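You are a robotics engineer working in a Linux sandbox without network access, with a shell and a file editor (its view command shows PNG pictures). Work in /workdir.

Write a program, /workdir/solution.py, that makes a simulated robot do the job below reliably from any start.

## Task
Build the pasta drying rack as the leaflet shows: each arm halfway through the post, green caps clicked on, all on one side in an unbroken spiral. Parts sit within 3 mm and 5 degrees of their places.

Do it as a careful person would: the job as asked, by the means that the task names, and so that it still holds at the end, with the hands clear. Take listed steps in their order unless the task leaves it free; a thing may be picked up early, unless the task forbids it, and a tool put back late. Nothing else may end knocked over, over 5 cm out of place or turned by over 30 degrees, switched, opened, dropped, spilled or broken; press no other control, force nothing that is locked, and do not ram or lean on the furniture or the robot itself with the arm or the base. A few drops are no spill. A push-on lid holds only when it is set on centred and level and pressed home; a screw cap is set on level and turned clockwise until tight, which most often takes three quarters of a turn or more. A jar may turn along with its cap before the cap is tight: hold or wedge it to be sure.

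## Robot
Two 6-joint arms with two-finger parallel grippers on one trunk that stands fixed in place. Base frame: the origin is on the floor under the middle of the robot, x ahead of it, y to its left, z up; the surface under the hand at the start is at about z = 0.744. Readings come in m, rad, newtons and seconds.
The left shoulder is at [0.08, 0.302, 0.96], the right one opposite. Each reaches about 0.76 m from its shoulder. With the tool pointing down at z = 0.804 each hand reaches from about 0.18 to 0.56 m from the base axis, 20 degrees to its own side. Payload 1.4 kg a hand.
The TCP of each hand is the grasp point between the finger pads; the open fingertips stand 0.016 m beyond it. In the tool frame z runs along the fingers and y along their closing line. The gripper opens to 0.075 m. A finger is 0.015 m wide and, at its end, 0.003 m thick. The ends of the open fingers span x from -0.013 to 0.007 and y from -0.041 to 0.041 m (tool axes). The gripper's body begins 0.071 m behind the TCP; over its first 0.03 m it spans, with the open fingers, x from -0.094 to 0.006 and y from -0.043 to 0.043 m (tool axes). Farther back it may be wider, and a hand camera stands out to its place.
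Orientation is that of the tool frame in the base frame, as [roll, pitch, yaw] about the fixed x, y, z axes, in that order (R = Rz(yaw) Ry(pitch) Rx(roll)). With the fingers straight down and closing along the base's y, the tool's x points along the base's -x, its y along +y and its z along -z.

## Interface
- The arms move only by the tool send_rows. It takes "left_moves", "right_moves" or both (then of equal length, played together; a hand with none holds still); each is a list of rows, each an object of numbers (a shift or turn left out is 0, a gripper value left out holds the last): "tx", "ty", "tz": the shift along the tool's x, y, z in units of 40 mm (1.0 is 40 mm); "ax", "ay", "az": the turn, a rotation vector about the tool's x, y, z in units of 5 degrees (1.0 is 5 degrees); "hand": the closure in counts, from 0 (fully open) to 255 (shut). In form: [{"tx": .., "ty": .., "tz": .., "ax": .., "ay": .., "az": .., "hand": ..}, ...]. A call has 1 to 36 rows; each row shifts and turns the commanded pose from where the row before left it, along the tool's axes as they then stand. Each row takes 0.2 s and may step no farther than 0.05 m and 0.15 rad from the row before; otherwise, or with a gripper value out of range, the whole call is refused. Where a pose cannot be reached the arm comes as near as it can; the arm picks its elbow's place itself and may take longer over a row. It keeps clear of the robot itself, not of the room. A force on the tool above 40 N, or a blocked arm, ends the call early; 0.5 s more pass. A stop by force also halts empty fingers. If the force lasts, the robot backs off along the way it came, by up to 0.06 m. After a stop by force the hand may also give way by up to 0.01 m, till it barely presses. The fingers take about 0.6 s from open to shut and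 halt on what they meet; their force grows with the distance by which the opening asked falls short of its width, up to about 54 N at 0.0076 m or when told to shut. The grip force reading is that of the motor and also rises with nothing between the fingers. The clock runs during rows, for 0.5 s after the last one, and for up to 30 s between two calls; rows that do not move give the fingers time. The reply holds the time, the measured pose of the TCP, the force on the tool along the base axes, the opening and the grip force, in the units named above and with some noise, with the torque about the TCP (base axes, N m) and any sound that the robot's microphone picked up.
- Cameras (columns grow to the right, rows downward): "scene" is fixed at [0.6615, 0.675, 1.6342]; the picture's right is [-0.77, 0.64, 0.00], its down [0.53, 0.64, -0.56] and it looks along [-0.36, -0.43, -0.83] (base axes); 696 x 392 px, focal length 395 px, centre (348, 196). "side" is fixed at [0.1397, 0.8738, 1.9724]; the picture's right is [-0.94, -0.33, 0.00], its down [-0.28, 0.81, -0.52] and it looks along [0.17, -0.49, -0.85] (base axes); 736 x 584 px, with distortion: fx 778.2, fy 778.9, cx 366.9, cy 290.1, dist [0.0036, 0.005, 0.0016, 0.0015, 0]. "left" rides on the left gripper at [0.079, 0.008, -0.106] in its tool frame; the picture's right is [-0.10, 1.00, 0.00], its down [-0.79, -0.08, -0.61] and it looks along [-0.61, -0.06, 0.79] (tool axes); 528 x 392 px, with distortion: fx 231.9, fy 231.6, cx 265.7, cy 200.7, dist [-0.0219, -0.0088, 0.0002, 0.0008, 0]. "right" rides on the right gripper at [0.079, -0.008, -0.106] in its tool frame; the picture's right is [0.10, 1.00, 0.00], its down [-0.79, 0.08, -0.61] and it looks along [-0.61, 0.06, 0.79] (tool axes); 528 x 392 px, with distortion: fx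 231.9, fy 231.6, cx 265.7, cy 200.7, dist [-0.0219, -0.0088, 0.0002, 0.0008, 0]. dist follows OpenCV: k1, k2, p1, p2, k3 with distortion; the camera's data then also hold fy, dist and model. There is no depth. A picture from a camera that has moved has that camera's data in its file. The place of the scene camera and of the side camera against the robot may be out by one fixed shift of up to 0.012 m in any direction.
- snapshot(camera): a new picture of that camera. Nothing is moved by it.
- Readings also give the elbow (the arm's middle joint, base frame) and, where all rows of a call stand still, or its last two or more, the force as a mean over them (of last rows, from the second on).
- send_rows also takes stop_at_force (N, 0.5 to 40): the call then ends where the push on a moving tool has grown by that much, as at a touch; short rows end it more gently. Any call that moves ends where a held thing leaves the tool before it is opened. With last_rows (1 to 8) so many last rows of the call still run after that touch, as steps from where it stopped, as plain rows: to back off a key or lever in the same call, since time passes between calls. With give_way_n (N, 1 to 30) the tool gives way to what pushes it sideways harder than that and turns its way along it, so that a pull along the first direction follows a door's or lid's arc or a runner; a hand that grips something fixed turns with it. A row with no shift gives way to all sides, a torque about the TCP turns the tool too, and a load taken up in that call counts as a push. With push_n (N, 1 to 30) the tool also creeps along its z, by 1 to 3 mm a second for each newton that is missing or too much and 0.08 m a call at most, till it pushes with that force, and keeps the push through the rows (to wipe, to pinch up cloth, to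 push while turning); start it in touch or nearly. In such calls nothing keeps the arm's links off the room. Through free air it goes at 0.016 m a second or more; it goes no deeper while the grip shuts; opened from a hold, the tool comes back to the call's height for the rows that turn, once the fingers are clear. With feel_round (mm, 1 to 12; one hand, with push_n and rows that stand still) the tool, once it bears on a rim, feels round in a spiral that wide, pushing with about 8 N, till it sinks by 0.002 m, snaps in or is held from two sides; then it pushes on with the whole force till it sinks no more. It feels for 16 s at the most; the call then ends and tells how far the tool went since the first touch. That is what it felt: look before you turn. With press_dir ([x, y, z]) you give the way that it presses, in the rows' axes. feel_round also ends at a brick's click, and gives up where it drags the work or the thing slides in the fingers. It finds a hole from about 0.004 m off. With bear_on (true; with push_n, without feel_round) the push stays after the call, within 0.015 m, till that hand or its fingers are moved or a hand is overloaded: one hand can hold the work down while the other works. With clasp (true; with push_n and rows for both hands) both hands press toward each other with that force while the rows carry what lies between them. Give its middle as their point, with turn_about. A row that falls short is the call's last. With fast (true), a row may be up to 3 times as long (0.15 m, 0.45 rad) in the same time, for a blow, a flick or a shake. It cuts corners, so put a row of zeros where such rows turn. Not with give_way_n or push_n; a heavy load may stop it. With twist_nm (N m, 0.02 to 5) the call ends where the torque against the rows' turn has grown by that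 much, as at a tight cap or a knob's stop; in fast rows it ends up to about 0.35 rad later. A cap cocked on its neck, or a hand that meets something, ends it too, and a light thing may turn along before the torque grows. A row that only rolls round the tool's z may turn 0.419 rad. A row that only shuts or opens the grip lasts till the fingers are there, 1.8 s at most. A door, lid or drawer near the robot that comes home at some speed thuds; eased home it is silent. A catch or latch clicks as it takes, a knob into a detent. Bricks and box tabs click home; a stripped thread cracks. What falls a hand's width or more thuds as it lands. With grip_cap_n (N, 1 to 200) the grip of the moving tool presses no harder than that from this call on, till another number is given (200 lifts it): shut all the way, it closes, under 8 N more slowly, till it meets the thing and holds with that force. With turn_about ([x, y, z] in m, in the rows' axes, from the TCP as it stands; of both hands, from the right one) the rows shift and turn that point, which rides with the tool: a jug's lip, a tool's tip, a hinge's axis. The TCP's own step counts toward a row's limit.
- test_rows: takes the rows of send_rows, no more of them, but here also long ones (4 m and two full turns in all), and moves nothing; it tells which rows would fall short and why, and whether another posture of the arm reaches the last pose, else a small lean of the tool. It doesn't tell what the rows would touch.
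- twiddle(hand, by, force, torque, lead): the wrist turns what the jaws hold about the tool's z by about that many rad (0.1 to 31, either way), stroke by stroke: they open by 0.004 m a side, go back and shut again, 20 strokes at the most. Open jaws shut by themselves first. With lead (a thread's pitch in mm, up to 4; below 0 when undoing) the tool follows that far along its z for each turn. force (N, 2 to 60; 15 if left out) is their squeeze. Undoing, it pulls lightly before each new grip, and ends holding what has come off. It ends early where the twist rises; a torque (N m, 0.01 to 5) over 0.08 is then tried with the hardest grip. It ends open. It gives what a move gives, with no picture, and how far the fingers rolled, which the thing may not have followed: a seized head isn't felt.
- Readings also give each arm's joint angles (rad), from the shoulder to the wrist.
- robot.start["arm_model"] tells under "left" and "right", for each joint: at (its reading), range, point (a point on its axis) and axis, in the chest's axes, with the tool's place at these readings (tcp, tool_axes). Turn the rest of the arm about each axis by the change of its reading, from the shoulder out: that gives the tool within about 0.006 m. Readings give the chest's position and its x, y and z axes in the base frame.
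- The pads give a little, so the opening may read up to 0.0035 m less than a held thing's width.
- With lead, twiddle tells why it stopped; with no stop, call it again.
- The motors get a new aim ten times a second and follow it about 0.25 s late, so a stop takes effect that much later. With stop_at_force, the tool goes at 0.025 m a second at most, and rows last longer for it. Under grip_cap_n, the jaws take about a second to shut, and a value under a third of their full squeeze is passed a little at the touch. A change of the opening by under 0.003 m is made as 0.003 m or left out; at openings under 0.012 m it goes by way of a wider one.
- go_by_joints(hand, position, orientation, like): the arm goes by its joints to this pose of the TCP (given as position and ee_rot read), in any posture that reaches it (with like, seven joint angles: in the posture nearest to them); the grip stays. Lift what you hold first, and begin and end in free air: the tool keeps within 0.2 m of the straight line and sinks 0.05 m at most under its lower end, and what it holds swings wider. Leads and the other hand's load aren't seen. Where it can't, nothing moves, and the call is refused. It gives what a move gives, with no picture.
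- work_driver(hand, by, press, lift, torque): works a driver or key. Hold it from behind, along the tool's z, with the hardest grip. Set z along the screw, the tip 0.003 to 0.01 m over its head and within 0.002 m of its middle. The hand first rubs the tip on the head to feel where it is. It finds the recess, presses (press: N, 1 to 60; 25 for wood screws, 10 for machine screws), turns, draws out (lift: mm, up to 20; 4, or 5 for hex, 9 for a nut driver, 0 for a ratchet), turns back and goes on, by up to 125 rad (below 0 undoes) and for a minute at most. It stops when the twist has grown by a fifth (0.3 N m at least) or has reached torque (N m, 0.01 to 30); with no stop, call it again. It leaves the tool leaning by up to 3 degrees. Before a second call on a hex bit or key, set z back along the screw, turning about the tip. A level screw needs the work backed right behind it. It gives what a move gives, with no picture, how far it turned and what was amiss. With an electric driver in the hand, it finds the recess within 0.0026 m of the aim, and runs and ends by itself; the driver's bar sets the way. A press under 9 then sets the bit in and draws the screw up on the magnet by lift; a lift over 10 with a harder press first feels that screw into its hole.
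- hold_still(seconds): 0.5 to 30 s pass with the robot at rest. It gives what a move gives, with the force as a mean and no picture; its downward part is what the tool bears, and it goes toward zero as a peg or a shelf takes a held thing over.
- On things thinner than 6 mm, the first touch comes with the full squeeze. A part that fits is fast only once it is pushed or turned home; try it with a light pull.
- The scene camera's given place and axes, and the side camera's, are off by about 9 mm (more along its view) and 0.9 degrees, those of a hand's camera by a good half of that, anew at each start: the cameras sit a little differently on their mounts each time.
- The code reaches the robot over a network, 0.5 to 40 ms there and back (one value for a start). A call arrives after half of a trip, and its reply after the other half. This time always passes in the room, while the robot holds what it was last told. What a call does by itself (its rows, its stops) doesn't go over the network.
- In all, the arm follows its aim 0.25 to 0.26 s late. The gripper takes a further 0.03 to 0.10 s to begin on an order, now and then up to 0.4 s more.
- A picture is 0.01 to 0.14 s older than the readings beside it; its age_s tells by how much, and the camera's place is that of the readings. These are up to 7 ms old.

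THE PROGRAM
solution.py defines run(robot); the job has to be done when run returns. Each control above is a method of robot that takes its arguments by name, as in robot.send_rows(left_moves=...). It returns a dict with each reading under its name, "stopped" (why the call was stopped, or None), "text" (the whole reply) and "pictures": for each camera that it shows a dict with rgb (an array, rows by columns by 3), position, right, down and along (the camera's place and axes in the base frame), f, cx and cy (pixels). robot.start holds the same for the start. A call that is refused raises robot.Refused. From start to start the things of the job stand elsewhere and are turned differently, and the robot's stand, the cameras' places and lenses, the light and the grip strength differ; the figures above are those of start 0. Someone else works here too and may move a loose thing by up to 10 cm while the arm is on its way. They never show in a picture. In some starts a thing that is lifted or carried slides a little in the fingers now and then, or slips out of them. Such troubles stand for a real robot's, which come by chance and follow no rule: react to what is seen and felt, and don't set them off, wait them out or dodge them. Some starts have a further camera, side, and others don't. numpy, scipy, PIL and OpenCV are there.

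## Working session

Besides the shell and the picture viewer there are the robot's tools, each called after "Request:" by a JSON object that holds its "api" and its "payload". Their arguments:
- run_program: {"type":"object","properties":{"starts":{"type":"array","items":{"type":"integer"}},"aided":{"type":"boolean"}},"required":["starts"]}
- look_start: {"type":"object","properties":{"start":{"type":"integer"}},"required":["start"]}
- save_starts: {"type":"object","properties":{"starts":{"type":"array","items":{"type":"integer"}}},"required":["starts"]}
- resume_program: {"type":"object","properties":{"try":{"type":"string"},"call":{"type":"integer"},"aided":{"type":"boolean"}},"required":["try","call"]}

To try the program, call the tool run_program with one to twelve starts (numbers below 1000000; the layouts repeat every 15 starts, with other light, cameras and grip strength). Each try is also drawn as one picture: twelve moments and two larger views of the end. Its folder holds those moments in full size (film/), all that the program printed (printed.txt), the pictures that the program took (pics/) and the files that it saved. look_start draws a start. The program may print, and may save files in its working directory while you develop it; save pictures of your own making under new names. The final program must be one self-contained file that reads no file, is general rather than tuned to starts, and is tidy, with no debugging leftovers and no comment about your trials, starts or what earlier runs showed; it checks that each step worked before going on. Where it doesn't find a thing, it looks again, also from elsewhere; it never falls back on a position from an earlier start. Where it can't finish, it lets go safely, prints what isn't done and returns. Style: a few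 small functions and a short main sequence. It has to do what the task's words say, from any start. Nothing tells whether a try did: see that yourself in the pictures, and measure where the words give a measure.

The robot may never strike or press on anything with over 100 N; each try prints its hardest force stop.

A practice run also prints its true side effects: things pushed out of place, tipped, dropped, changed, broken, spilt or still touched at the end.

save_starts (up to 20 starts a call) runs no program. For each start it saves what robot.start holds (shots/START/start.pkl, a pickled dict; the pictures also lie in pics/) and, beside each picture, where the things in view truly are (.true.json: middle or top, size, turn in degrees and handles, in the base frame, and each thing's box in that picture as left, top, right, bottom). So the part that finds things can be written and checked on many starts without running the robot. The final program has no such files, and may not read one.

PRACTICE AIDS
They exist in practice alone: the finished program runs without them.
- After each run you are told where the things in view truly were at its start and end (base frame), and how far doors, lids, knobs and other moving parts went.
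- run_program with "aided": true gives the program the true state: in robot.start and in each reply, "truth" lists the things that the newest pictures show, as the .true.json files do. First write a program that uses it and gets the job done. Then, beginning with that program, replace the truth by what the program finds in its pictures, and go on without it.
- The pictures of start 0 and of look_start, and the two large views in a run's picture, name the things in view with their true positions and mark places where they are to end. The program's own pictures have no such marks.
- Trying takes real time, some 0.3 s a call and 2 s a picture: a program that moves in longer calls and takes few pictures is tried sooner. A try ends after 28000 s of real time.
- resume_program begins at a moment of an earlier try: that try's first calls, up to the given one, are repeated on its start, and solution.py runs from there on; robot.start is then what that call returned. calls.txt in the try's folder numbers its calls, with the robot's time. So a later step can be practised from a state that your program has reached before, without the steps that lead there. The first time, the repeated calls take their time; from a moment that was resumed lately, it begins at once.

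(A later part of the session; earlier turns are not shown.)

Request:
{"api": "run_program", "payload": {"starts": [60010,61511,63012,64513,66014,67500,69001,70502,72005,73506,75008,76509]}}

```text
start 60010: the program ran to its end; ended at 1447 s after 1082 calls; force stops 0; side effects: none; picture: runs/042_start60010/film.png
truly, at the start (base frame, m): drying rack base middle [0.493, -0.021, 0.75], turned -91.0 degrees; drying rack post middle [0.468, 0.266, 0.765], turned -76.0 degrees; drying rack arm middle [0.386, -0.198, 0.752], turned -77.0 degrees; drying rack arm middle [0.396, -0.242, 0.752], turned -77.0 degrees; drying rack arm middle [0.406, -0.285, 0.752], turned -77.0 degrees; drying rack arm middle [0.416, -0.33, 0.752], turned -77.0 degrees; drying rack arm middle [0.426, -0.373, 0.752], turned -77.0 degrees; drying rack arm middle [0.436, -0.417, 0.752], turned -77.0 degrees; arm end cap middle [0.652, 0.273, 0.743], turned -155.0 degrees; arm end cap middle [0.482, 0.384, 0.743], turned -31.0 degrees; arm end cap middle [0.362, 0.113, 0.743], turned -152.0 degrees; arm end cap middle [0.302, 0.12, 0.743], turned 20.0 degrees; arm end cap middle [0.426, 0.146, 0.743], turned -21.0 degrees; arm end cap middle [0.504, 0.155, 0.743], turned -161.0 degrees; dowel rest middle [0.415, -0.307, 0.742], turned -77.0 degrees; post rest middle [0.478, 0.267, 0.748], turned -76.0 degrees
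truly, at the end (base frame, m): drying rack base middle [0.499, -0.016, 0.75], turned 157.0 degrees; drying rack post middle [0.499, -0.016, 0.888], turned 158.0 degrees; drying rack arm middle [0.494, -0.015, 0.889], turned -95.0 degrees; drying rack arm middle [0.501, -0.019, 0.985], turned 24.0 degrees; drying rack arm middle [0.495, -0.017, 0.913], turned -67.0 degrees; drying rack arm middle [0.496, -0.019, 0.937], turned -39.0 degrees; drying rack arm middle [0.502, -0.018, 1.009], turned 52.0 degrees; drying rack arm middle [0.498, -0.019, 0.961], turned -7.0 degrees; arm end cap middle [0.627, -0.026, 0.889], turned -95.0 degrees; arm end cap middle [0.446, 0.102, 0.985], turned 24.0 degrees; arm end cap middle [0.398, 0.064, 1.009], turned -128.0 degrees; arm end cap middle [0.514, 0.113, 0.961], turned 173.0 degrees; arm end cap middle [0.618, 0.035, 0.913], turned -67.0 degrees; arm end cap middle [0.579, 0.085, 0.937], turned 141.0 degrees; dowel rest middle [0.415, -0.305, 0.742], turned -78.0 degrees; brass grinder nut middle [0.398, -0.571, 0.74], turned -94.0 degrees
Setback at mount arm 5: arm 4 slipped out of the right hand.
The rack is built.

start 61511: the program ran to its end; ended at 1520 s after 1184 calls; force stops 0; side effects: none; picture: runs/042_start61511/film.png
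truly, at the start (base frame, m): drying rack base middle [0.552, -0.078, 0.768], turned -95.0 degrees; drying rack post middle [0.451, 0.127, 0.783], turned -104.0 degrees; drying rack arm middle [0.429, -0.296, 0.77], turned -89.0 degrees; drying rack arm middle [0.43, -0.341, 0.77], turned -89.0 degrees; drying rack arm middle [0.43, -0.385, 0.77], turned -89.0 degrees; drying rack arm middle [0.431, -0.431, 0.77], turned -89.0 degrees; drying rack arm middle [0.431, -0.475, 0.77], turned -89.0 degrees; drying rack arm middle [0.432, -0.52, 0.77], turned -89.0 degrees; arm end cap middle [0.359, -0.01, 0.761], turned -82.0 degrees; arm end cap middle [0.398, 0.05, 0.761], turned -100.0 degrees; arm end cap middle [0.512, 0.242, 0.761], turned -162.0 degrees; arm end cap middle [0.464, 0.241, 0.761], turned 61.0 degrees; arm end cap middle [0.712, 0.256, 0.761], turned -57.0 degrees; arm end cap middle [0.672, 0.132, 0.761], turned 11.0 degrees; dowel rest middle [0.434, -0.408, 0.76], turned -89.0 degrees; post rest middle [0.461, 0.125, 0.766], turned -104.0 degrees
truly, at the end (base frame, m): drying rack base middle [0.487, -0.059, 0.768], turned 157.0 degrees; drying rack post middle [0.487, -0.059, 0.906], turned 159.0 degrees; drying rack arm middle [0.483, -0.058, 0.907], turned -94.0 degrees; drying rack arm middle [0.484, -0.06, 0.931], turned -66.0 degrees; drying rack arm middle [0.484, -0.061, 0.955], turned -38.0 degrees; drying rack arm middle [0.491, -0.062, 1.027], turned 52.0 degrees; drying rack arm middle [0.486, -0.063, 0.979], turned -7.0 degrees; drying rack arm middle [0.489, -0.062, 1.003], turned 25.0 degrees; arm end cap middle [0.501, 0.07, 0.979], turned -7.0 degrees; arm end cap middle [0.433, 0.058, 1.003], turned 25.0 degrees; arm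 end cap middle [0.616, -0.067, 0.907], turned -94.0 degrees; arm end cap middle [0.385, 0.02, 1.027], turned 52.0 degrees; arm end cap middle [0.566, 0.044, 0.955], turned -38.0 degrees; arm end cap middle [0.606, -0.006, 0.931], turned 114.0 degrees; dowel rest middle [0.435, -0.408, 0.76], turned -89.0 degrees; post rest middle [0.461, 0.126, 0.766], turned -104.0 degrees
The rack is built.

start 63012: the program ran to its end; ended at 1688 s after 1272 calls; force stops 0; side effects: none; picture: runs/042_start63012/film.png
truly, at the start (base frame, m): drying rack base middle [0.622, -0.093, 0.758], turned -112.0 degrees; drying rack post middle [0.567, 0.128, 0.773], turned -108.0 degrees; drying rack arm middle [0.581, -0.279, 0.76], turned -102.0 degrees; drying rack arm middle [0.572, -0.323, 0.76], turned -102.0 degrees; drying rack arm middle [0.563, -0.367, 0.76], turned -102.0 degrees; drying rack arm middle [0.554, -0.411, 0.76], turned -102.0 degrees; drying rack arm middle [0.545, -0.455, 0.76], turned -102.0 degrees; drying rack arm middle [0.535, -0.499, 0.76], turned -102.0 degrees; arm end cap middle [0.49, 0.267, 0.751], turned 59.0 degrees; arm end cap middle [0.715, 0.241, 0.751], turned -74.0 degrees; arm end cap middle [0.547, 0.253, 0.751], turned 156.0 degrees; arm end cap middle [0.411, -0.08, 0.751], turned 95.0 degrees; arm end cap middle [0.407, 0.238, 0.751], turned -174.0 degrees; arm end cap middle [0.446, -0.015, 0.751], turned 31.0 degrees; dowel rest middle [0.562, -0.39, 0.75], turned -102.0 degrees; brass grinder nut middle [0.545, -0.7, 0.748], turned -91.0 degrees
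truly, at the end (base frame, m): drying rack base middle [0.475, -0.036, 0.758], turned 159.0 degrees; drying rack post middle [0.475, -0.036, 0.896], turned 160.0 degrees; drying rack arm middle [0.47, -0.036, 0.897], turned -92.0 degrees; drying rack arm middle [0.472, -0.037, 0.921], turned -65.0 degrees; drying rack arm middle [0.473, -0.038, 0.945], turned -36.0 degrees; drying rack arm middle [0.474, -0.041, 0.969], turned -5.0 degrees; drying rack arm middle [0.477, -0.04, 0.993], turned 27.0 degrees; drying rack arm middle [0.479, -0.039, 1.017], turned 53.0 degrees; arm end cap middle [0.485, 0.092, 0.969], turned 176.0 degrees; arm end cap middle [0.372, 0.04, 1.017], turned 53.0 degrees; arm end cap middle [0.418, 0.079, 0.993], turned -153.0 degrees; arm end cap middle [0.603, -0.041, 0.897], turned 88.0 degrees; arm end cap middle [0.552, 0.069, 0.945], turned 144.0 degrees; arm end cap middle [0.592, 0.02, 0.921], turned 115.0 degrees; dowel rest middle [0.564, -0.388, 0.75], turned -102.0 degrees
Setback at mount cap 2: cap 0 did not show where expected.
Setback at true up: arm 5 did not show where expected.
Setback at true up: arm 5 did not show where expected.
The rack is built.

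start 64513: the program ran to its end; ended at 1622 s after 1186 calls; force stops 0; side effects: none; picture: runs/042_start64513/film.png
truly, at the start (base frame, m): drying rack base middle [0.463, 0.225, 0.766], turned 54.0 degrees; drying rack post middle [0.452, 0.413, 0.781], turned -84.0 degrees; drying rack arm middle [0.48, 0.017, 0.768], turned -74.0 degrees; drying rack arm middle [0.492, -0.027, 0.768], turned -74.0 degrees; drying rack arm middle [0.504, -0.069, 0.768], turned -74.0 degrees; drying rack arm middle [0.517, -0.113, 0.768], turned -74.0 degrees; drying rack arm middle [0.529, -0.156, 0.768], turned -74.0 degrees; drying rack arm middle [0.542, -0.199, 0.768], turned -74.0 degrees; arm end cap middle [0.373, 0.513, 0.759], turned -99.0 degrees; arm end cap middle [0.574, 0.522, 0.759], turned -84.0 degrees; arm end cap middle [0.625, 0.472, 0.759], turned 14.0 degrees; arm end cap middle [0.424, 0.51, 0.759], turned -23.0 degrees; arm end cap middle [0.637, 0.278, 0.759], turned -92.0 degrees; arm end cap middle [0.282, 0.627, 0.759], turned -139.0 degrees; white burr ring middle [0.439, -0.455, 0.757], turned -86.0 degrees; grinder foot middle [0.424, -0.541, 0.759], turned -86.0 degrees
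truly, at the end (base frame, m): drying rack base middle [0.475, 0.206, 0.766], turned -22.0 degrees; drying rack post middle [0.475, 0.206, 0.905], turned 157.0 degrees; drying rack arm middle [0.469, 0.207, 0.906], turned -97.0 degrees; drying rack arm middle [0.486, 0.21, 0.93], turned -69.0 degrees; drying rack arm middle [0.488, 0.223, 0.954], turned -37.0 degrees; drying rack arm middle [0.479, 0.227, 0.978], turned -10.0 degrees; drying rack arm middle [0.479, 0.195, 1.002], turned 23.0 degrees; drying rack arm middle [0.482, 0.201, 1.026], turned 55.0 degrees; arm end cap middle [0.61, 0.259, 0.93], turned 111.0 degrees; arm end cap middle [0.601, 0.189, 0.906], turned -97.0 degrees; arm end cap middle [0.428, 0.318, 1.002], turned 23.0 degrees; arm end cap middle [0.425, 0.512, 0.758], turned -58.0 degrees; arm end cap middle [0.374, 0.278, 1.026], turned 55.0 degrees; arm end cap middle [0.57, 0.328, 0.949], turned 141.0 degrees; white burr ring middle [0.439, -0.455, 0.757], turned -86.0 degrees; post rest middle [0.461, 0.414, 0.765], turned -84.0 degrees
Setback at mount cap 3: the right arm did not get where it was sent.
Setback at mount cap 3: cap 5 did not show where expected.
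Setback at mount cap 3: cap 5 did not show where expected.
Setback at mount cap 3: no way to hold the post.
Setback at mount cap 3: no way to hold the post.
Setback at mount cap 3: no way to hold the post.
Setback at mount cap 3: no way to hold the post.
Setback at mount cap 3: no way to hold the post.
Gave up: no way to hold the post.
Not done: mount cap 3, true up

start 66014: the program ran to its end; ended at 1459 s after 1112 calls; force stops 0; side effects: none; picture: runs/042_start66014/film.png
truly, at the start (base frame, m): drying rack base middle [0.509, 0.012, 0.748], turned -94.0 degrees; drying rack post middle [0.451, 0.206, 0.763], turned -76.0 degrees; drying rack arm middle [0.49, -0.25, 0.75], turned -113.0 degrees; drying rack arm middle [0.473, -0.291, 0.75], turned -113.0 degrees; drying rack arm middle [0.456, -0.332, 0.75], turned -113.0 degrees; drying rack arm middle [0.438, -0.374, 0.75], turned -113.0 degrees; drying rack arm middle [0.42, -0.415, 0.75], turned -113.0 degrees; drying rack arm middle [0.403, -0.456, 0.75], turned -113.0 degrees; arm end cap middle [0.33, -0.058, 0.741], turned 8.0 degrees; arm end cap middle [0.43, 0.315, 0.741], turned 139.0 degrees; arm end cap middle [0.352, 0.115, 0.741], turned -133.0 degrees; arm end cap middle [0.608, 0.353, 0.741], turned -179.0 degrees; arm end cap middle [0.404, 0.413, 0.741], turned 47.0 degrees; arm end cap middle [0.544, 0.29, 0.741], turned 110.0 degrees; post rest middle [0.461, 0.207, 0.747], turned -76.0 degrees; dowel rest middle [0.45, -0.354, 0.74], turned -113.0 degrees
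truly, at the end (base frame, m): drying rack base middle [0.494, 0.009, 0.748], turned 159.0 degrees; drying rack post middle [0.494, 0.009, 0.887], turned 161.0 degrees; drying rack arm middle [0.49, 0.009, 0.888], turned -92.0 degrees; drying rack arm middle [0.491, 0.007, 0.912], turned -64.0 degrees; drying rack arm middle [0.491, 0.005, 0.936], turned -36.0 degrees; drying rack arm middle [0.494, 0.005, 0.96], turned -6.0 degrees; drying rack arm middle [0.496, 0.004, 0.984], turned 27.0 degrees; drying rack arm middle [0.498, 0.006, 1.008], turned 55.0 degrees; arm end cap middle [0.436, 0.123, 0.984], turned -153.0 degrees; arm end cap middle [0.611, 0.065, 0.912], turned 116.0 degrees; arm end cap middle [0.389, 0.082, 1.008], turned 55.0 degrees; arm end cap middle [0.623, 0.004, 0.888], turned 88.0 degrees; arm end cap middle [0.569, 0.113, 0.936], turned -36.0 degrees; arm end cap middle [0.507, 0.137, 0.96], turned 174.0 degrees; dowel rest middle [0.45, -0.355, 0.74], turned -113.0 degrees; post rest middle [0.46, 0.209, 0.747], turned -76.0 degrees
The rack is built.

start 67500: the program ran to its end; ended at 1465 s after 1118 calls; force stops 0; side effects: none; picture: runs/042_start67500/film.png
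truly, at the start (base frame, m): drying rack base middle [0.411, 0.176, 0.766], turned -17.0 degrees; drying rack post middle [0.414, 0.342, 0.781], turned -95.0 degrees; drying rack arm middle [0.377, -0.06, 0.768], turned -76.0 degrees; drying rack arm middle [0.388, -0.104, 0.768], turned -76.0 degrees; drying rack arm middle [0.398, -0.147, 0.768], turned -76.0 degrees; drying rack arm middle [0.409, -0.192, 0.768], turned -76.0 degrees; drying rack arm middle [0.419, -0.235, 0.768], turned -76.0 degrees; drying rack arm middle [0.43, -0.278, 0.768], turned -76.0 degrees; arm end cap middle [0.418, 0.414, 0.759], turned -100.0 degrees; arm end cap middle [0.322, 0.543, 0.759], turned -92.0 degrees; arm end cap middle [0.532, 0.529, 0.759], turned 78.0 degrees; arm end cap middle [0.436, 0.46, 0.759], turned -40.0 degrees; arm end cap middle [0.492, 0.413, 0.759], turned -110.0 degrees; arm end cap middle [0.568, 0.252, 0.759], turned 35.0 degrees; dowel rest middle [0.407, -0.168, 0.758], turned -76.0 degrees; post rest middle [0.424, 0.341, 0.764], turned -95.0 degrees
truly, at the end (base frame, m): drying rack base middle [0.426, 0.121, 0.766], turned -111.0 degrees; drying rack post middle [0.426, 0.121, 0.904], turned 160.0 degrees; drying rack arm middle [0.422, 0.121, 0.905], turned -92.0 degrees; drying rack arm middle [0.423, 0.12, 0.929], turned -64.0 degrees; drying rack arm middle [0.423, 0.117, 0.953], turned -35.0 degrees; drying rack arm middle [0.427, 0.117, 0.977], turned -4.0 degrees; drying rack arm middle [0.428, 0.117, 1.001], turned 23.0 degrees; drying rack arm middle [0.43, 0.118, 1.025], turned 56.0 degrees; arm end cap middle [0.543, 0.179, 0.929], turned -64.0 degrees; arm end cap middle [0.32, 0.193, 1.025], turned 56.0 degrees; arm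 end cap middle [0.5, 0.226, 0.953], turned 145.0 degrees; arm end cap middle [0.556, 0.116, 0.905], turned -92.0 degrees; arm end cap middle [0.437, 0.25, 0.977], turned 175.0 degrees; arm end cap middle [0.375, 0.24, 1.001], turned 23.0 degrees; brass grinder nut middle [0.388, -0.425, 0.756], turned -95.0 degrees; white burr ring middle [0.3, -0.513, 0.757], turned -95.0 degrees
The rack is built.

start 69001: the program ran to its end; ended at 1488 s after 1110 calls; force stops 0; side effects: none; picture: runs/042_start69001/film.png
truly, at the start (base frame, m): drying rack base middle [0.481, -0.048, 0.751], turned -155.0 degrees; drying rack post middle [0.406, 0.14, 0.766], turned -87.0 degrees; drying rack arm middle [0.535, -0.258, 0.753], turned -105.0 degrees; drying rack arm middle [0.524, -0.302, 0.753], turned -105.0 degrees; drying rack arm middle [0.513, -0.345, 0.753], turned -105.0 degrees; drying rack arm middle [0.501, -0.389, 0.753], turned -105.0 degrees; drying rack arm middle [0.49, -0.432, 0.753], turned -105.0 degrees; drying rack arm middle [0.479, -0.475, 0.753], turned -105.0 degrees; arm end cap middle [0.403, 0.265, 0.744], turned -6.0 degrees; arm end cap middle [0.552, 0.29, 0.744], turned -41.0 degrees; arm end cap middle [0.624, 0.331, 0.744], turned -95.0 degrees; arm end cap middle [0.278, 0.054, 0.744], turned -65.0 degrees; arm end cap middle [0.486, 0.299, 0.744], turned 74.0 degrees; arm end cap middle [0.593, 0.21, 0.744], turned -97.0 degrees; post rest middle [0.415, 0.14, 0.75], turned -87.0 degrees; dowel rest middle [0.511, -0.368, 0.743], turned -105.0 degrees
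truly, at the end (base frame, m): drying rack base middle [0.484, -0.048, 0.751], turned 158.0 degrees; drying rack post middle [0.484, -0.048, 0.89], turned 160.0 degrees; drying rack arm middle [0.48, -0.047, 0.891], turned -93.0 degrees; drying rack arm middle [0.481, -0.049, 0.915], turned -65.0 degrees; drying rack arm middle [0.481, -0.051, 0.939], turned -37.0 degrees; drying rack arm middle [0.484, -0.051, 0.963], turned -5.0 degrees; drying rack arm middle [0.486, -0.052, 0.987], turned 25.0 degrees; drying rack arm middle [0.489, -0.051, 1.011], turned 53.0 degrees; arm end cap middle [0.613, -0.054, 0.891], turned -93.0 degrees; arm end cap middle [0.382, 0.029, 1.011], turned 53.0 degrees; arm end cap middle [0.561, 0.055, 0.939], turned -37.0 degrees; arm end cap middle [0.497, 0.081, 0.963], turned -5.0 degrees; arm end cap middle [0.602, 0.007, 0.915], turned 115.0 degrees; arm end cap middle [0.43, 0.069, 0.987], turned 25.0 degrees; dowel rest middle [0.511, -0.369, 0.743], turned -104.0 degrees; post rest middle [0.415, 0.139, 0.75], turned -87.0 degrees
Setback at mount arm 2: arm 2 slipped out of the right hand.
The rack is built.

start 70502: the program ran to its end; ended at 1453 s after 1089 calls; force stops 0; side effects: none; picture: runs/042_start70502/film.png
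truly, at the start (base frame, m): drying rack base middle [0.566, 0.045, 0.761], turned 1.0 degrees; drying rack post middle [0.525, 0.253, 0.776], turned -86.0 degrees; drying rack arm middle [0.602, -0.121, 0.763], turned -81.0 degrees; drying rack arm middle [0.609, -0.166, 0.763], turned -81.0 degrees; drying rack arm middle [0.616, -0.209, 0.763], turned -81.0 degrees; drying rack arm middle [0.624, -0.254, 0.763], turned -81.0 degrees; drying rack arm middle [0.631, -0.298, 0.763], turned -81.0 degrees; drying rack arm middle [0.638, -0.342, 0.763], turned -81.0 degrees; arm end cap middle [0.458, 0.428, 0.754], turned -79.0 degrees; arm end cap middle [0.626, 0.328, 0.754], turned -48.0 degrees; arm end cap middle [0.426, 0.088, 0.754], turned -4.0 degrees; arm end cap middle [0.562, 0.329, 0.754], turned -153.0 degrees; arm end cap middle [0.597, 0.189, 0.754], turned 119.0 degrees; arm end cap middle [0.447, 0.181, 0.754], turned 39.0 degrees; white burr ring middle [0.5, -0.636, 0.752], turned -86.0 degrees; brass grinder nut middle [0.573, -0.536, 0.751], turned -86.0 degrees
truly, at the end (base frame, m): drying rack base middle [0.518, 0.028, 0.761], turned -113.0 degrees; drying rack post middle [0.518, 0.029, 0.899], turned 158.0 degrees; drying rack arm middle [0.513, 0.029, 0.9], turned -98.0 degrees; drying rack arm middle [0.515, 0.027, 0.924], turned -69.0 degrees; drying rack arm middle [0.515, 0.025, 0.948], turned -39.0 degrees; drying rack arm middle [0.518, 0.025, 0.972], turned -9.0 degrees; drying rack arm middle [0.519, 0.025, 0.996], turned 24.0 degrees; drying rack arm middle [0.522, 0.025, 1.02], turned 54.0 degrees; arm end cap middle [0.538, 0.157, 0.972], turned -9.0 degrees; arm end cap middle [0.465, 0.147, 0.996], turned 24.0 degrees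; arm end cap middle [0.6, 0.128, 0.948], turned -39.0 degrees; arm end cap middle [0.414, 0.103, 1.02], turned -126.0 degrees; arm end cap middle [0.64, 0.074, 0.924], turned 111.0 degrees; arm end cap middle [0.645, 0.01, 0.9], turned -99.0 degrees; post rest middle [0.535, 0.253, 0.759], turned -86.0 degrees
The rack is built.

start 72005: the program ran to its end; ended at 1536 s after 1160 calls; force stops 0; side effects: none; picture: runs/042_start72005/film.png
truly, at the start (base frame, m): drying rack base middle [0.515, 0.052, 0.754], turned 15.0 degrees; drying rack post middle [0.4, 0.277, 0.769], turned -93.0 degrees; drying rack arm middle [0.502, -0.189, 0.756], turned -96.0 degrees; drying rack arm middle [0.498, -0.234, 0.756], turned -96.0 degrees; drying rack arm middle [0.493, -0.278, 0.756], turned -96.0 degrees; drying rack arm middle [0.489, -0.323, 0.756], turned -96.0 degrees; drying rack arm middle [0.485, -0.367, 0.756], turned -96.0 degrees; drying rack arm middle [0.48, -0.412, 0.756], turned -96.0 degrees; arm end cap middle [0.532, 0.399, 0.747], turned 80.0 degrees; arm end cap middle [0.676, 0.334, 0.747], turned -147.0 degrees; arm end cap middle [0.636, 0.433, 0.747], turned -166.0 degrees; arm end cap middle [0.718, 0.259, 0.747], turned 112.0 degrees; arm end cap middle [0.466, 0.481, 0.747], turned -112.0 degrees; arm end cap middle [0.405, 0.393, 0.747], turned 169.0 degrees; post rest middle [0.409, 0.276, 0.753], turned -93.0 degrees; dowel rest middle [0.495, -0.301, 0.746], turned -96.0 degrees
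truly, at the end (base frame, m): drying rack base middle [0.507, 0.038, 0.754], turned -114.0 degrees; drying rack post middle [0.507, 0.038, 0.893], turned 157.0 degrees; drying rack arm middle [0.504, 0.039, 0.894], turned -97.0 degrees; drying rack arm middle [0.504, 0.037, 0.918], turned -70.0 degrees; drying rack arm middle [0.506, 0.036, 0.942], turned -40.0 degrees; drying rack arm middle [0.507, 0.035, 0.966], turned -8.0 degrees; drying rack arm middle [0.509, 0.034, 0.99], turned 24.0 degrees; drying rack arm middle [0.511, 0.035, 1.014], turned 53.0 degrees; arm end cap middle [0.629, 0.084, 0.918], turned 110.0 degrees; arm end cap middle [0.636, 0.022, 0.894], turned 83.0 degrees; arm end cap middle [0.405, 0.115, 1.014], turned -127.0 degrees; arm end cap middle [0.455, 0.156, 0.99], turned -156.0 degrees; arm end cap middle [0.527, 0.167, 0.966], turned 171.0 degrees; arm end cap middle [0.591, 0.138, 0.942], turned 140.0 degrees; post rest middle [0.409, 0.276, 0.753], turned -93.0 degrees; dowel rest middle [0.496, -0.3, 0.746], turned -96.0 degrees
The rack is built.

start 73506: the program ran to its end; ended at 1665 s after 1307 calls; force stops 0; side effects: none; picture: runs/042_start73506/film.png
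truly, at the start (base frame, m): drying rack base middle [0.569, 0.041, 0.761], turned -172.0 degrees; drying rack post middle [0.527, 0.201, 0.776], turned -84.0 degrees; drying rack arm middle [0.537, -0.21, 0.763], turned -71.0 degrees; drying rack arm middle [0.552, -0.253, 0.763], turned -71.0 degrees; drying rack arm middle [0.566, -0.295, 0.763], turned -71.0 degrees; drying rack arm middle [0.581, -0.338, 0.763], turned -71.0 degrees; drying rack arm middle [0.596, -0.38, 0.763], turned -71.0 degrees; drying rack arm middle [0.611, -0.422, 0.763], turned -71.0 degrees; arm end cap middle [0.703, 0.083, 0.754], turned -176.0 degrees; arm end cap middle [0.402, 0.394, 0.754], turned 150.0 degrees; arm end cap middle [0.702, 0.266, 0.754], turned -11.0 degrees; arm end cap middle [0.559, 0.271, 0.754], turned 57.0 degrees; arm end cap middle [0.411, -0.055, 0.754], turned -134.0 degrees; arm end cap middle [0.499, 0.39, 0.754], turned -15.0 degrees; post rest middle [0.537, 0.202, 0.76], turned -84.0 degrees; white burr ring middle [0.521, -0.689, 0.752], turned -86.0 degrees
truly, at the end (base frame, m): drying rack base middle [0.529, 0.016, 0.761], turned 68.0 degrees; drying rack post middle [0.529, 0.016, 0.9], turned 158.0 degrees; drying rack arm middle [0.525, 0.017, 0.901], turned -98.0 degrees; drying rack arm middle [0.525, 0.015, 0.925], turned -69.0 degrees; drying rack arm middle [0.531, 0.012, 0.997], turned 25.0 degrees; drying rack arm middle [0.533, 0.014, 1.021], turned 56.0 degrees; drying rack arm middle [0.526, 0.013, 0.949], turned -38.0 degrees; drying rack arm middle [0.528, 0.013, 0.973], turned -7.0 degrees; arm end cap middle [0.475, 0.133, 0.997], turned -155.0 degrees; arm end cap middle [0.609, 0.117, 0.949], turned 142.0 degrees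; arm end cap middle [0.544, 0.145, 0.973], turned -7.0 degrees; arm end cap middle [0.423, 0.089, 1.021], turned 56.0 degrees; arm end cap middle [0.657, -0.001, 0.901], turned -98.0 degrees; arm end cap middle [0.649, 0.063, 0.925], turned -69.0 degrees; dowel rest middle [0.579, -0.315, 0.753], turned -71.0 degrees; post rest middle [0.537, 0.202, 0.76], turned -84.0 degrees
Setback at mount arm 2: arm 2 slipped out of the right hand.
The rack is built.

start 75008: the program ran to its end; ended at 1458 s after 1113 calls; force stops 0; side effects: none; picture: runs/042_start75008/film.png
truly, at the start (base frame, m): drying rack base middle [0.569, 0.054, 0.761], turned 99.0 degrees; drying rack post middle [0.404, 0.237, 0.776], turned -96.0 degrees; drying rack arm middle [0.493, -0.169, 0.763], turned -98.0 degrees; drying rack arm middle [0.487, -0.213, 0.763], turned -98.0 degrees; drying rack arm middle [0.481, -0.257, 0.763], turned -98.0 degrees; drying rack arm middle [0.475, -0.303, 0.763], turned -98.0 degrees; drying rack arm middle [0.469, -0.346, 0.763], turned -98.0 degrees; drying rack arm middle [0.463, -0.391, 0.763], turned -98.0 degrees; arm end cap middle [0.351, 0.031, 0.754], turned 152.0 degrees; arm end cap middle [0.675, 0.295, 0.754], turned -127.0 degrees; arm end cap middle [0.386, 0.129, 0.754], turned 108.0 degrees; arm end cap middle [0.527, 0.359, 0.754], turned -62.0 degrees; arm end cap middle [0.643, 0.345, 0.754], turned -11.0 degrees; arm end cap middle [0.449, 0.444, 0.754], turned -38.0 degrees; post rest middle [0.413, 0.236, 0.759], turned -96.0 degrees; dowel rest middle [0.482, -0.281, 0.753], turned -98.0 degrees
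truly, at the end (base frame, m): drying rack base middle [0.528, 0.035, 0.761], turned -21.0 degrees; drying rack post middle [0.528, 0.035, 0.899], turned 160.0 degrees; drying rack arm middle [0.524, 0.036, 0.9], turned -95.0 degrees; drying rack arm middle [0.525, 0.034, 0.924], turned -66.0 degrees; drying rack arm middle [0.525, 0.031, 0.948], turned -36.0 degrees; drying rack arm middle [0.528, 0.031, 0.972], turned -6.0 degrees; drying rack arm middle [0.53, 0.031, 0.996], turned 27.0 degrees; drying rack arm middle [0.532, 0.032, 1.02], turned 56.0 degrees; arm end cap middle [0.422, 0.106, 1.02], turned -124.0 degrees; arm end cap middle [0.657, 0.024, 0.9], turned -95.0 degrees; arm end cap middle [0.541, 0.163, 0.972], turned 174.0 degrees; arm end cap middle [0.604, 0.138, 0.948], turned -36.0 degrees; arm end cap middle [0.47, 0.15, 0.996], turned 27.0 degrees; arm end cap middle [0.646, 0.087, 0.924], turned -66.0 degrees; post rest middle [0.413, 0.236, 0.759], turned -96.0 degrees; dowel rest middle [0.482, -0.28, 0.753], turned -98.0 degrees
The rack is built.

start 76509: the program ran to its end; ended at 1668 s after 1262 calls; force stops 0; side effects: none; picture: runs/042_start76509/film.png
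truly, at the start (base frame, m): drying rack base middle [0.577, -0.007, 0.764], turned 99.0 degrees; drying rack post middle [0.448, 0.198, 0.779], turned -83.0 degrees; drying rack arm middle [0.572, -0.227, 0.766], turned -94.0 degrees; drying rack arm middle [0.569, -0.272, 0.766], turned -94.0 degrees; drying rack arm middle [0.565, -0.316, 0.766], turned -94.0 degrees; drying rack arm middle [0.562, -0.361, 0.766], turned -94.0 degrees; drying rack arm middle [0.558, -0.405, 0.766], turned -94.0 degrees; drying rack arm middle [0.555, -0.45, 0.766], turned -94.0 degrees; arm end cap middle [0.443, 0.303, 0.757], turned 27.0 degrees; arm end cap middle [0.477, 0.12, 0.757], turned -157.0 degrees; arm end cap middle [0.509, 0.327, 0.757], turned -165.0 degrees; arm end cap middle [0.409, 0.122, 0.757], turned 173.0 degrees; arm end cap middle [0.526, 0.123, 0.757], turned 166.0 degrees; arm end cap middle [0.438, 0.393, 0.757], turned 170.0 degrees; post rest middle [0.458, 0.198, 0.762], turned -83.0 degrees; white burr ring middle [0.477, -0.686, 0.755], turned -84.0 degrees
truly, at the end (base frame, m): drying rack base middle [0.529, 0.004, 0.764], turned -22.0 degrees; drying rack post middle [0.529, 0.004, 0.902], turned 159.0 degrees; drying rack arm middle [0.526, 0.005, 0.903], turned -96.0 degrees; drying rack arm middle [0.526, 0.003, 0.927], turned -67.0 degrees; drying rack arm middle [0.528, 0.002, 0.951], turned -38.0 degrees; drying rack arm middle [0.529, 0.001, 0.975], turned -8.0 degrees; drying rack arm middle [0.531, 0.0, 0.999], turned 25.0 degrees; drying rack arm middle [0.532, 0.001, 1.023], turned 55.0 degrees; arm end cap middle [0.649, 0.054, 0.927], turned -67.0 degrees; arm end cap middle [0.547, 0.133, 0.975], turned 172.0 degrees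; arm end cap middle [0.424, 0.078, 1.023], turned -125.0 degrees; arm end cap middle [0.474, 0.12, 0.999], turned -155.0 degrees; arm end cap middle [0.658, -0.01, 0.903], turned 83.0 degrees; arm end cap middle [0.61, 0.107, 0.951], turned 142.0 degrees; post rest middle [0.458, 0.198, 0.762], turned -83.0 degrees; dowel rest middle [0.568, -0.338, 0.756], turned -95.0 degrees
Setback at mount arm 4: arm 4 did not go into its hole.
Setback at mount cap 3: cap 5 did not show where expected.
The rack is built.
```

View /workdir/runs/042_start64513/film.png

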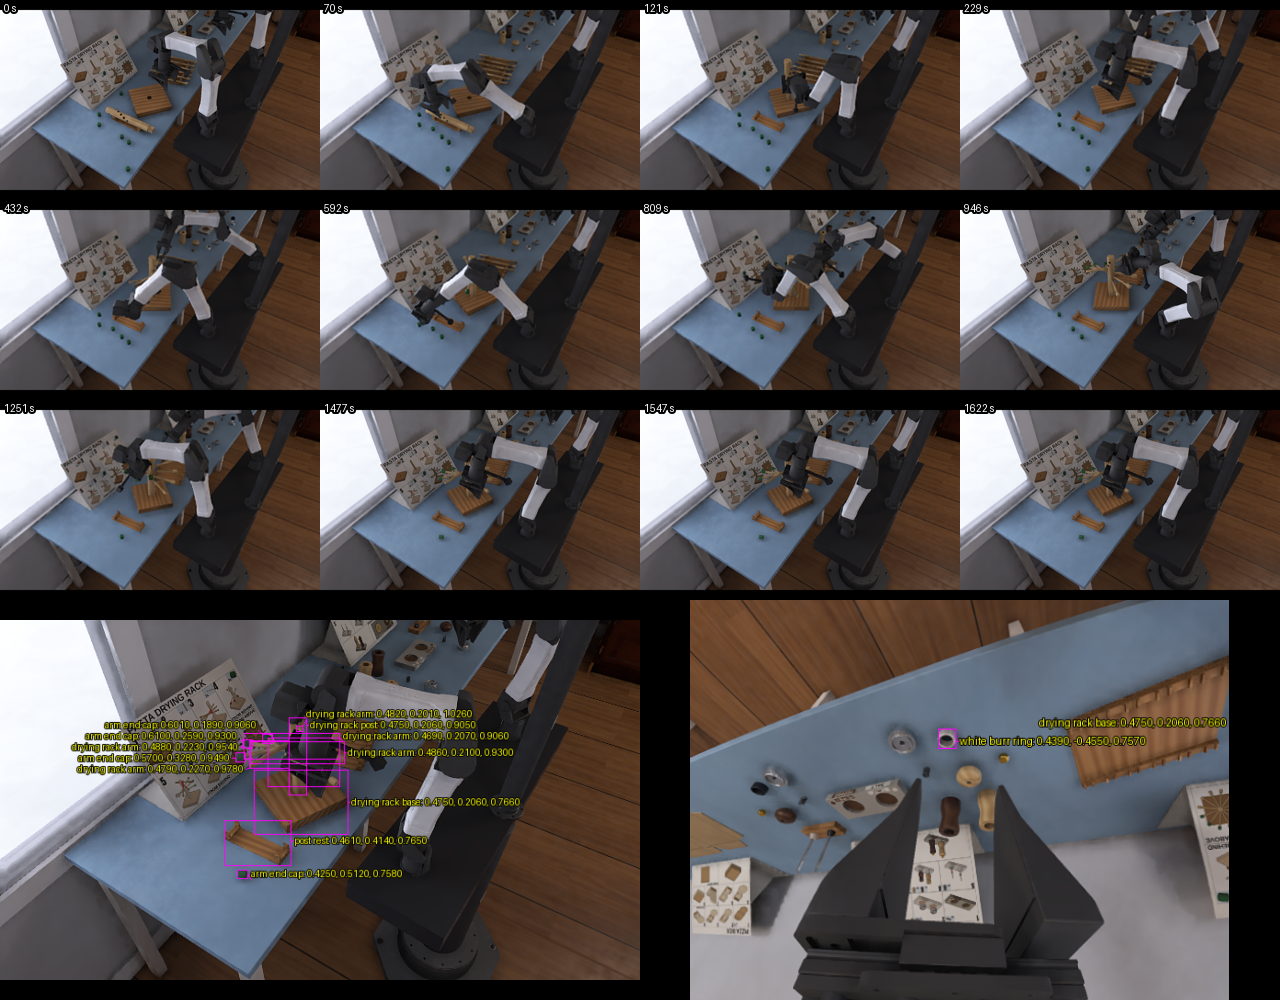

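```bash
cd /workdir; ls runs/042_start64513 runs/042_start64513/film; ls runs/042_start64513/pics | wc -l; tail -150 runs/042_start64513/calls.txt | cut -c1-220
```

```text
runs/042_start64513:
calls.txt
film
film.png
pics
printed.txt
solution.py

runs/042_start64513/film:
00_0s.png
01_70s.png
02_121s.png
03_229s.png
04_432s.png
05_592s.png
06_809s.png
07_946s.png
08_1251s.png
09_1477s.png
10_1547s.png
11_1622s.png
592
1037 1346.8 s send_rows
1038 1351.4 s send_rows
1039 1352.4 s hold_still
1040 1352.4 s snapshot
1041 1356.2 s snapshot
1042 1361.9 s snapshot
1043 1363.6 s snapshot
1044 1363.6 s snapshot
1045 1364.0 s snapshot
1046 1364.0 s snapshot
1047 1364.5 s snapshot
1048 1367.6 s send_rows
1049 1368.7 s hold_still
1050 1368.7 s snapshot
1051 1371.7 s send_rows
1052 1372.7 s hold_still
1053 1372.7 s snapshot
1054 1376.4 s send_rows
1055 1377.6 s hold_still
1056 1377.7 s snapshot
1057 1381.9 s snapshot
1058 1384.8 s snapshot
1059 1391.8 s snapshot
1060 1397.5 s send_rows
1061 1398.5 s hold_still
1062 1398.5 s snapshot
1063 1403.3 s send_rows
1064 1404.3 s hold_still
1065 1404.3 s snapshot
1066 1407.7 s go_by_joints
1067 1411.2 s send_rows
1068 1416.2 s send_rows
1069 1417.2 s hold_still
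1070 1417.2 s snapshot
1071 1418.3 s send_rows
1072 1419.0 s send_rows
1073 1422.4 s send_rows
1074 1423.5 s hold_still
1075 1423.5 s snapshot
1076 1427.7 s snapshot
1077 1430.0 s snapshot
1078 1435.6 s snapshot
1079 1441.2 s send_rows
1080 1442.3 s hold_still
1081 1442.3 s snapshot
1082 1447.1 s send_rows
1083 1448.2 s hold_still
1084 1448.2 s snapshot
1085 1454.4 s send_rows
1086 1459.3 s send_rows
1087 1460.3 s hold_still
1088 1460.3 s snapshot
1089 1461.3 s send_rows
1090 1462.1 s send_rows
1091 1464.7 s send_rows
1092 1465.7 s hold_still
1093 1465.7 s snapshot
1094 1467.7 s send_rows
1095 1469.2 s send_rows
1096 1470.3 s send_rows
1097 1472.1 s send_rows
1098 1473.1 s hold_still
1099 1473.1 s snapshot
1100 1476.2 s send_rows
1101 1477.3 s hold_still
1102 1477.3 s snapshot
1103 1479.5 s snapshot
1104 1482.1 s snapshot
1105 1484.8 s snapshot
1106 1488.5 s send_rows
1107 1489.5 s hold_still
1108 1489.5 s snapshot
1109 1494.0 s send_rows
1110 1495.0 s hold_still
1111 1495.0 s snapshot
1112 1498.8 s send_rows
1113 1500.4 s send_rows
1114 1503.8 s send_rows
1115 1504.8 s hold_still
1116 1504.8 s snapshot
1117 1510.6 s send_rows
1118 1511.6 s hold_still
1119 1511.6 s snapshot
1120 1515.8 s send_rows
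1121 1516.8 s hold_still
1122 1516.8 s snapshot
1123 1522.1 s send_rows
1124 1523.3 s send_rows
1125 1524.0 s send_rows
1126 1525.2 s hold_still
1127 1525.2 s snapshot
1128 1525.9 s snapshot
1129 1528.5 s snapshot
1130 1531.3 s snapshot
1131 1533.2 s send_rows
1132 1534.2 s hold_still
1133 1534.2 s snapshot
1134 1536.8 s send_rows
1135 1537.8 s hold_still
1136 1537.8 s snapshot
1137 1541.6 s send_rows
1138 1543.2 s send_rows
1139 1544.1 s send_rows
1140 1545.4 s send_rows
1141 1546.1 s send_rows
1142 1547.2 s hold_still
1143 1547.3 s snapshot
1144 1547.9 s snapshot
1145 1550.4 s snapshot
1146 1556.6 s snapshot
1147 1560.2 s send_rows
1148 1561.2 s hold_still
1149 1561.2 s snapshot
1150 1565.4 s send_rows
1151 1566.4 s hold_still
1152 1566.4 s snapshot
1153 1570.2 s send_rows
1154 1571.8 s send_rows
1155 1573.2 s send_rows
1156 1574.0 s send_rows
1157 1575.1 s hold_still
1158 1575.1 s snapshot
1159 1575.8 s snapshot
1160 1578.2 s snapshot
1161 1580.8 s snapshot
1162 1584.2 s send_rows
1163 1585.2 s hold_still
1164 1585.3 s snapshot
1165 1589.4 s send_rows
1166 1590.5 s hold_still
1167 1590.5 s snapshot
1168 1594.0 s send_rows
1169 1595.7 s send_rows
1170 1597.0 s send_rows
1171 1597.7 s send_rows
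1172 1598.8 s hold_still
1173 1598.8 s snapshot
1174 1601.4 s snapshot
1175 1603.7 s snapshot
1176 1606.2 s snapshot
1177 1608.2 s send_rows
1178 1609.2 s hold_still
1179 1609.2 s snapshot
1180 1613.2 s send_rows
1181 1614.2 s hold_still
1182 1614.2 s snapshot
1183 1617.9 s send_rows
1184 1619.5 s send_rows
1185 1620.8 s send_rows
1186 1621.5 s send_rows
```

```bash
cd /workdir && cat dev/pics.py; sed -n 985,1040p runs/042_start64513/calls.txt | awk '{printf "%s ", $0; if (NR%4==0) print ""}'; ls runs/042_start64513/pics | tail -130 | tr '\n' ' '
```

```text
"""pics.py RUN from to [step] [cols] [scale] [camera]: sheet of the program's saved pictures -> tmp/a.png"""
import sys,glob,cv2,numpy as np,os
run,a,b=sys.argv[1],int(sys.argv[2]),int(sys.argv[3]); step=int(sys.argv[4]); cols=int(sys.argv[5]); sc=float(sys.argv[6]); cam=sys.argv[7] if len(sys.argv)>7 else ''
fs=[f for f in sorted(glob.glob(f'/workdir/runs/{run}/pics/*{cam}.png'),key=lambda f:int(os.path.basename(f).split('_')[0])) if a<=int(os.path.basename(f).split('_')[0])<=b][::step]
ims=[]
for f in fs:
    im=cv2.resize(cv2.imread(f),(int(528*sc),int(392*sc)),interpolation=cv2.INTER_AREA); cv2.putText(im,os.path.basename(f)[:-4],(3,14),0,.5,(0,255,255),1); ims.append(im)
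while len(ims)%cols: ims.append(ims[0]*0)
cv2.imwrite('/workdir/tmp/a.png',np.vstack([np.hstack(ims[i:i+cols]) for i in range(0,len(ims),cols)])); print(len(fs))
985 1278.1 s send_rows 986 1279.2 s hold_still 987 1279.2 s snapshot 988 1281.9 s send_rows 
989 1287.3 s send_rows 990 1288.2 s send_rows 991 1291.0 s send_rows 992 1292.0 s hold_still 
993 1292.0 s snapshot 994 1293.7 s send_rows 995 1294.7 s hold_still 996 1294.7 s snapshot 
997 1296.4 s send_rows 998 1297.2 s send_rows 999 1297.9 s send_rows 1000 1298.6 s send_rows 
1001 1299.9 s send_rows 1002 1301.7 s send_rows 1003 1305.5 s send_rows 1004 1306.5 s send_rows 
1005 1310.4 s send_rows 1006 1311.4 s hold_still 1007 1311.4 s snapshot 1008 1313.3 s send_rows 
1009 1314.3 s hold_still 1010 1314.3 s snapshot 1011 1316.2 s send_rows 1012 1316.9 s send_rows 
1013 1318.1 s send_rows 1014 1319.1 s hold_still 1015 1319.1 s snapshot 1016 1319.6 s snapshot 
1017 1320.9 s send_rows 1018 1321.8 s send_rows 1019 1322.8 s hold_still 1020 1322.8 s snapshot 
1021 1324.3 s send_rows 1022 1325.3 s send_rows 1023 1327.2 s send_rows 1024 1328.2 s hold_still 
1025 1328.2 s snapshot 1026 1329.6 s send_rows 1027 1330.8 s send_rows 1028 1332.1 s send_rows 
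1029 1333.2 s send_rows 1030 1334.3 s send_rows 1031 1335.6 s send_rows 1032 1338.1 s send_rows 
1033 1338.9 s go_by_joints 1034 1339.6 s send_rows 1035 1340.8 s send_rows 1036 1342.5 s send_rows 
1037 1346.8 s send_rows 1038 1351.4 s send_rows 1039 1352.4 s hold_still 1040 1352.4 s snapshot 
724_left.json 724_left.png 725_scene.json 725_scene.png 728_left.json 728_left.png 731_left.json 731_left.png 734_left.json 734_left.png 737_left.json 737_left.png 741_left.json 741_left.png 746_right.json 746_right.png 749_right.json 749_right.png 755_right.json 755_right.png 758_left.json 758_left.png 763_left.json 763_left.png 767_left.json 767_left.png 775_left.json 775_left.png 779_left.json 779_left.png 784_left.json 784_left.png 787_left.json 787_left.png 788_scene.json 788_scene.png 791_left.json 791_left.png 794_left.json 794_left.png 797_left.json 797_left.png 800_left.json 800_left.png 804_left.json 804_left.png 809_right.json 809_right.png 812_right.json 812_right.png 818_right.json 818_right.png 821_left.json 821_left.png 826_left.json 826_left.png 830_left.json 830_left.png 840_left.json 840_left.png 843_left.json 843_left.png 844_scene.json 844_scene.png 847_left.json 847_left.png 850_left.json 850_left.png 853_left.json 853_left.png 856_left.json 856_left.png 860_left.json 860_left.png 866_left.json 866_left.png 869_left.json 869_left.png 877_right.json 877_right.png 880_right.json 880_right.png 885_left.json 885_left.png 886_right.json 886_right.png 890_left.json 890_left.png 894_left.json 894_left.png 903_left.json 903_left.png 906_left.json 906_left.png 910_left.json 910_left.png 916_left.json 916_left.png 919_left.json 919_left.png 928_right.json 928_right.png 931_right.json 931_right.png 936_left.json 936_left.png 937_right.json 937_right.png 941_left.json 941_left.png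 949_left.json 949_left.png 958_left.json 958_left.png 961_left.json 961_left.png 965_left.json 965_left.png 969_left.json 969_left.png 975_left.json 975_left.png 979_left.json 979_left.png 985_right.json 985_right.png 988_right.json 988_right.png 997_left.json 997_left.png 
```

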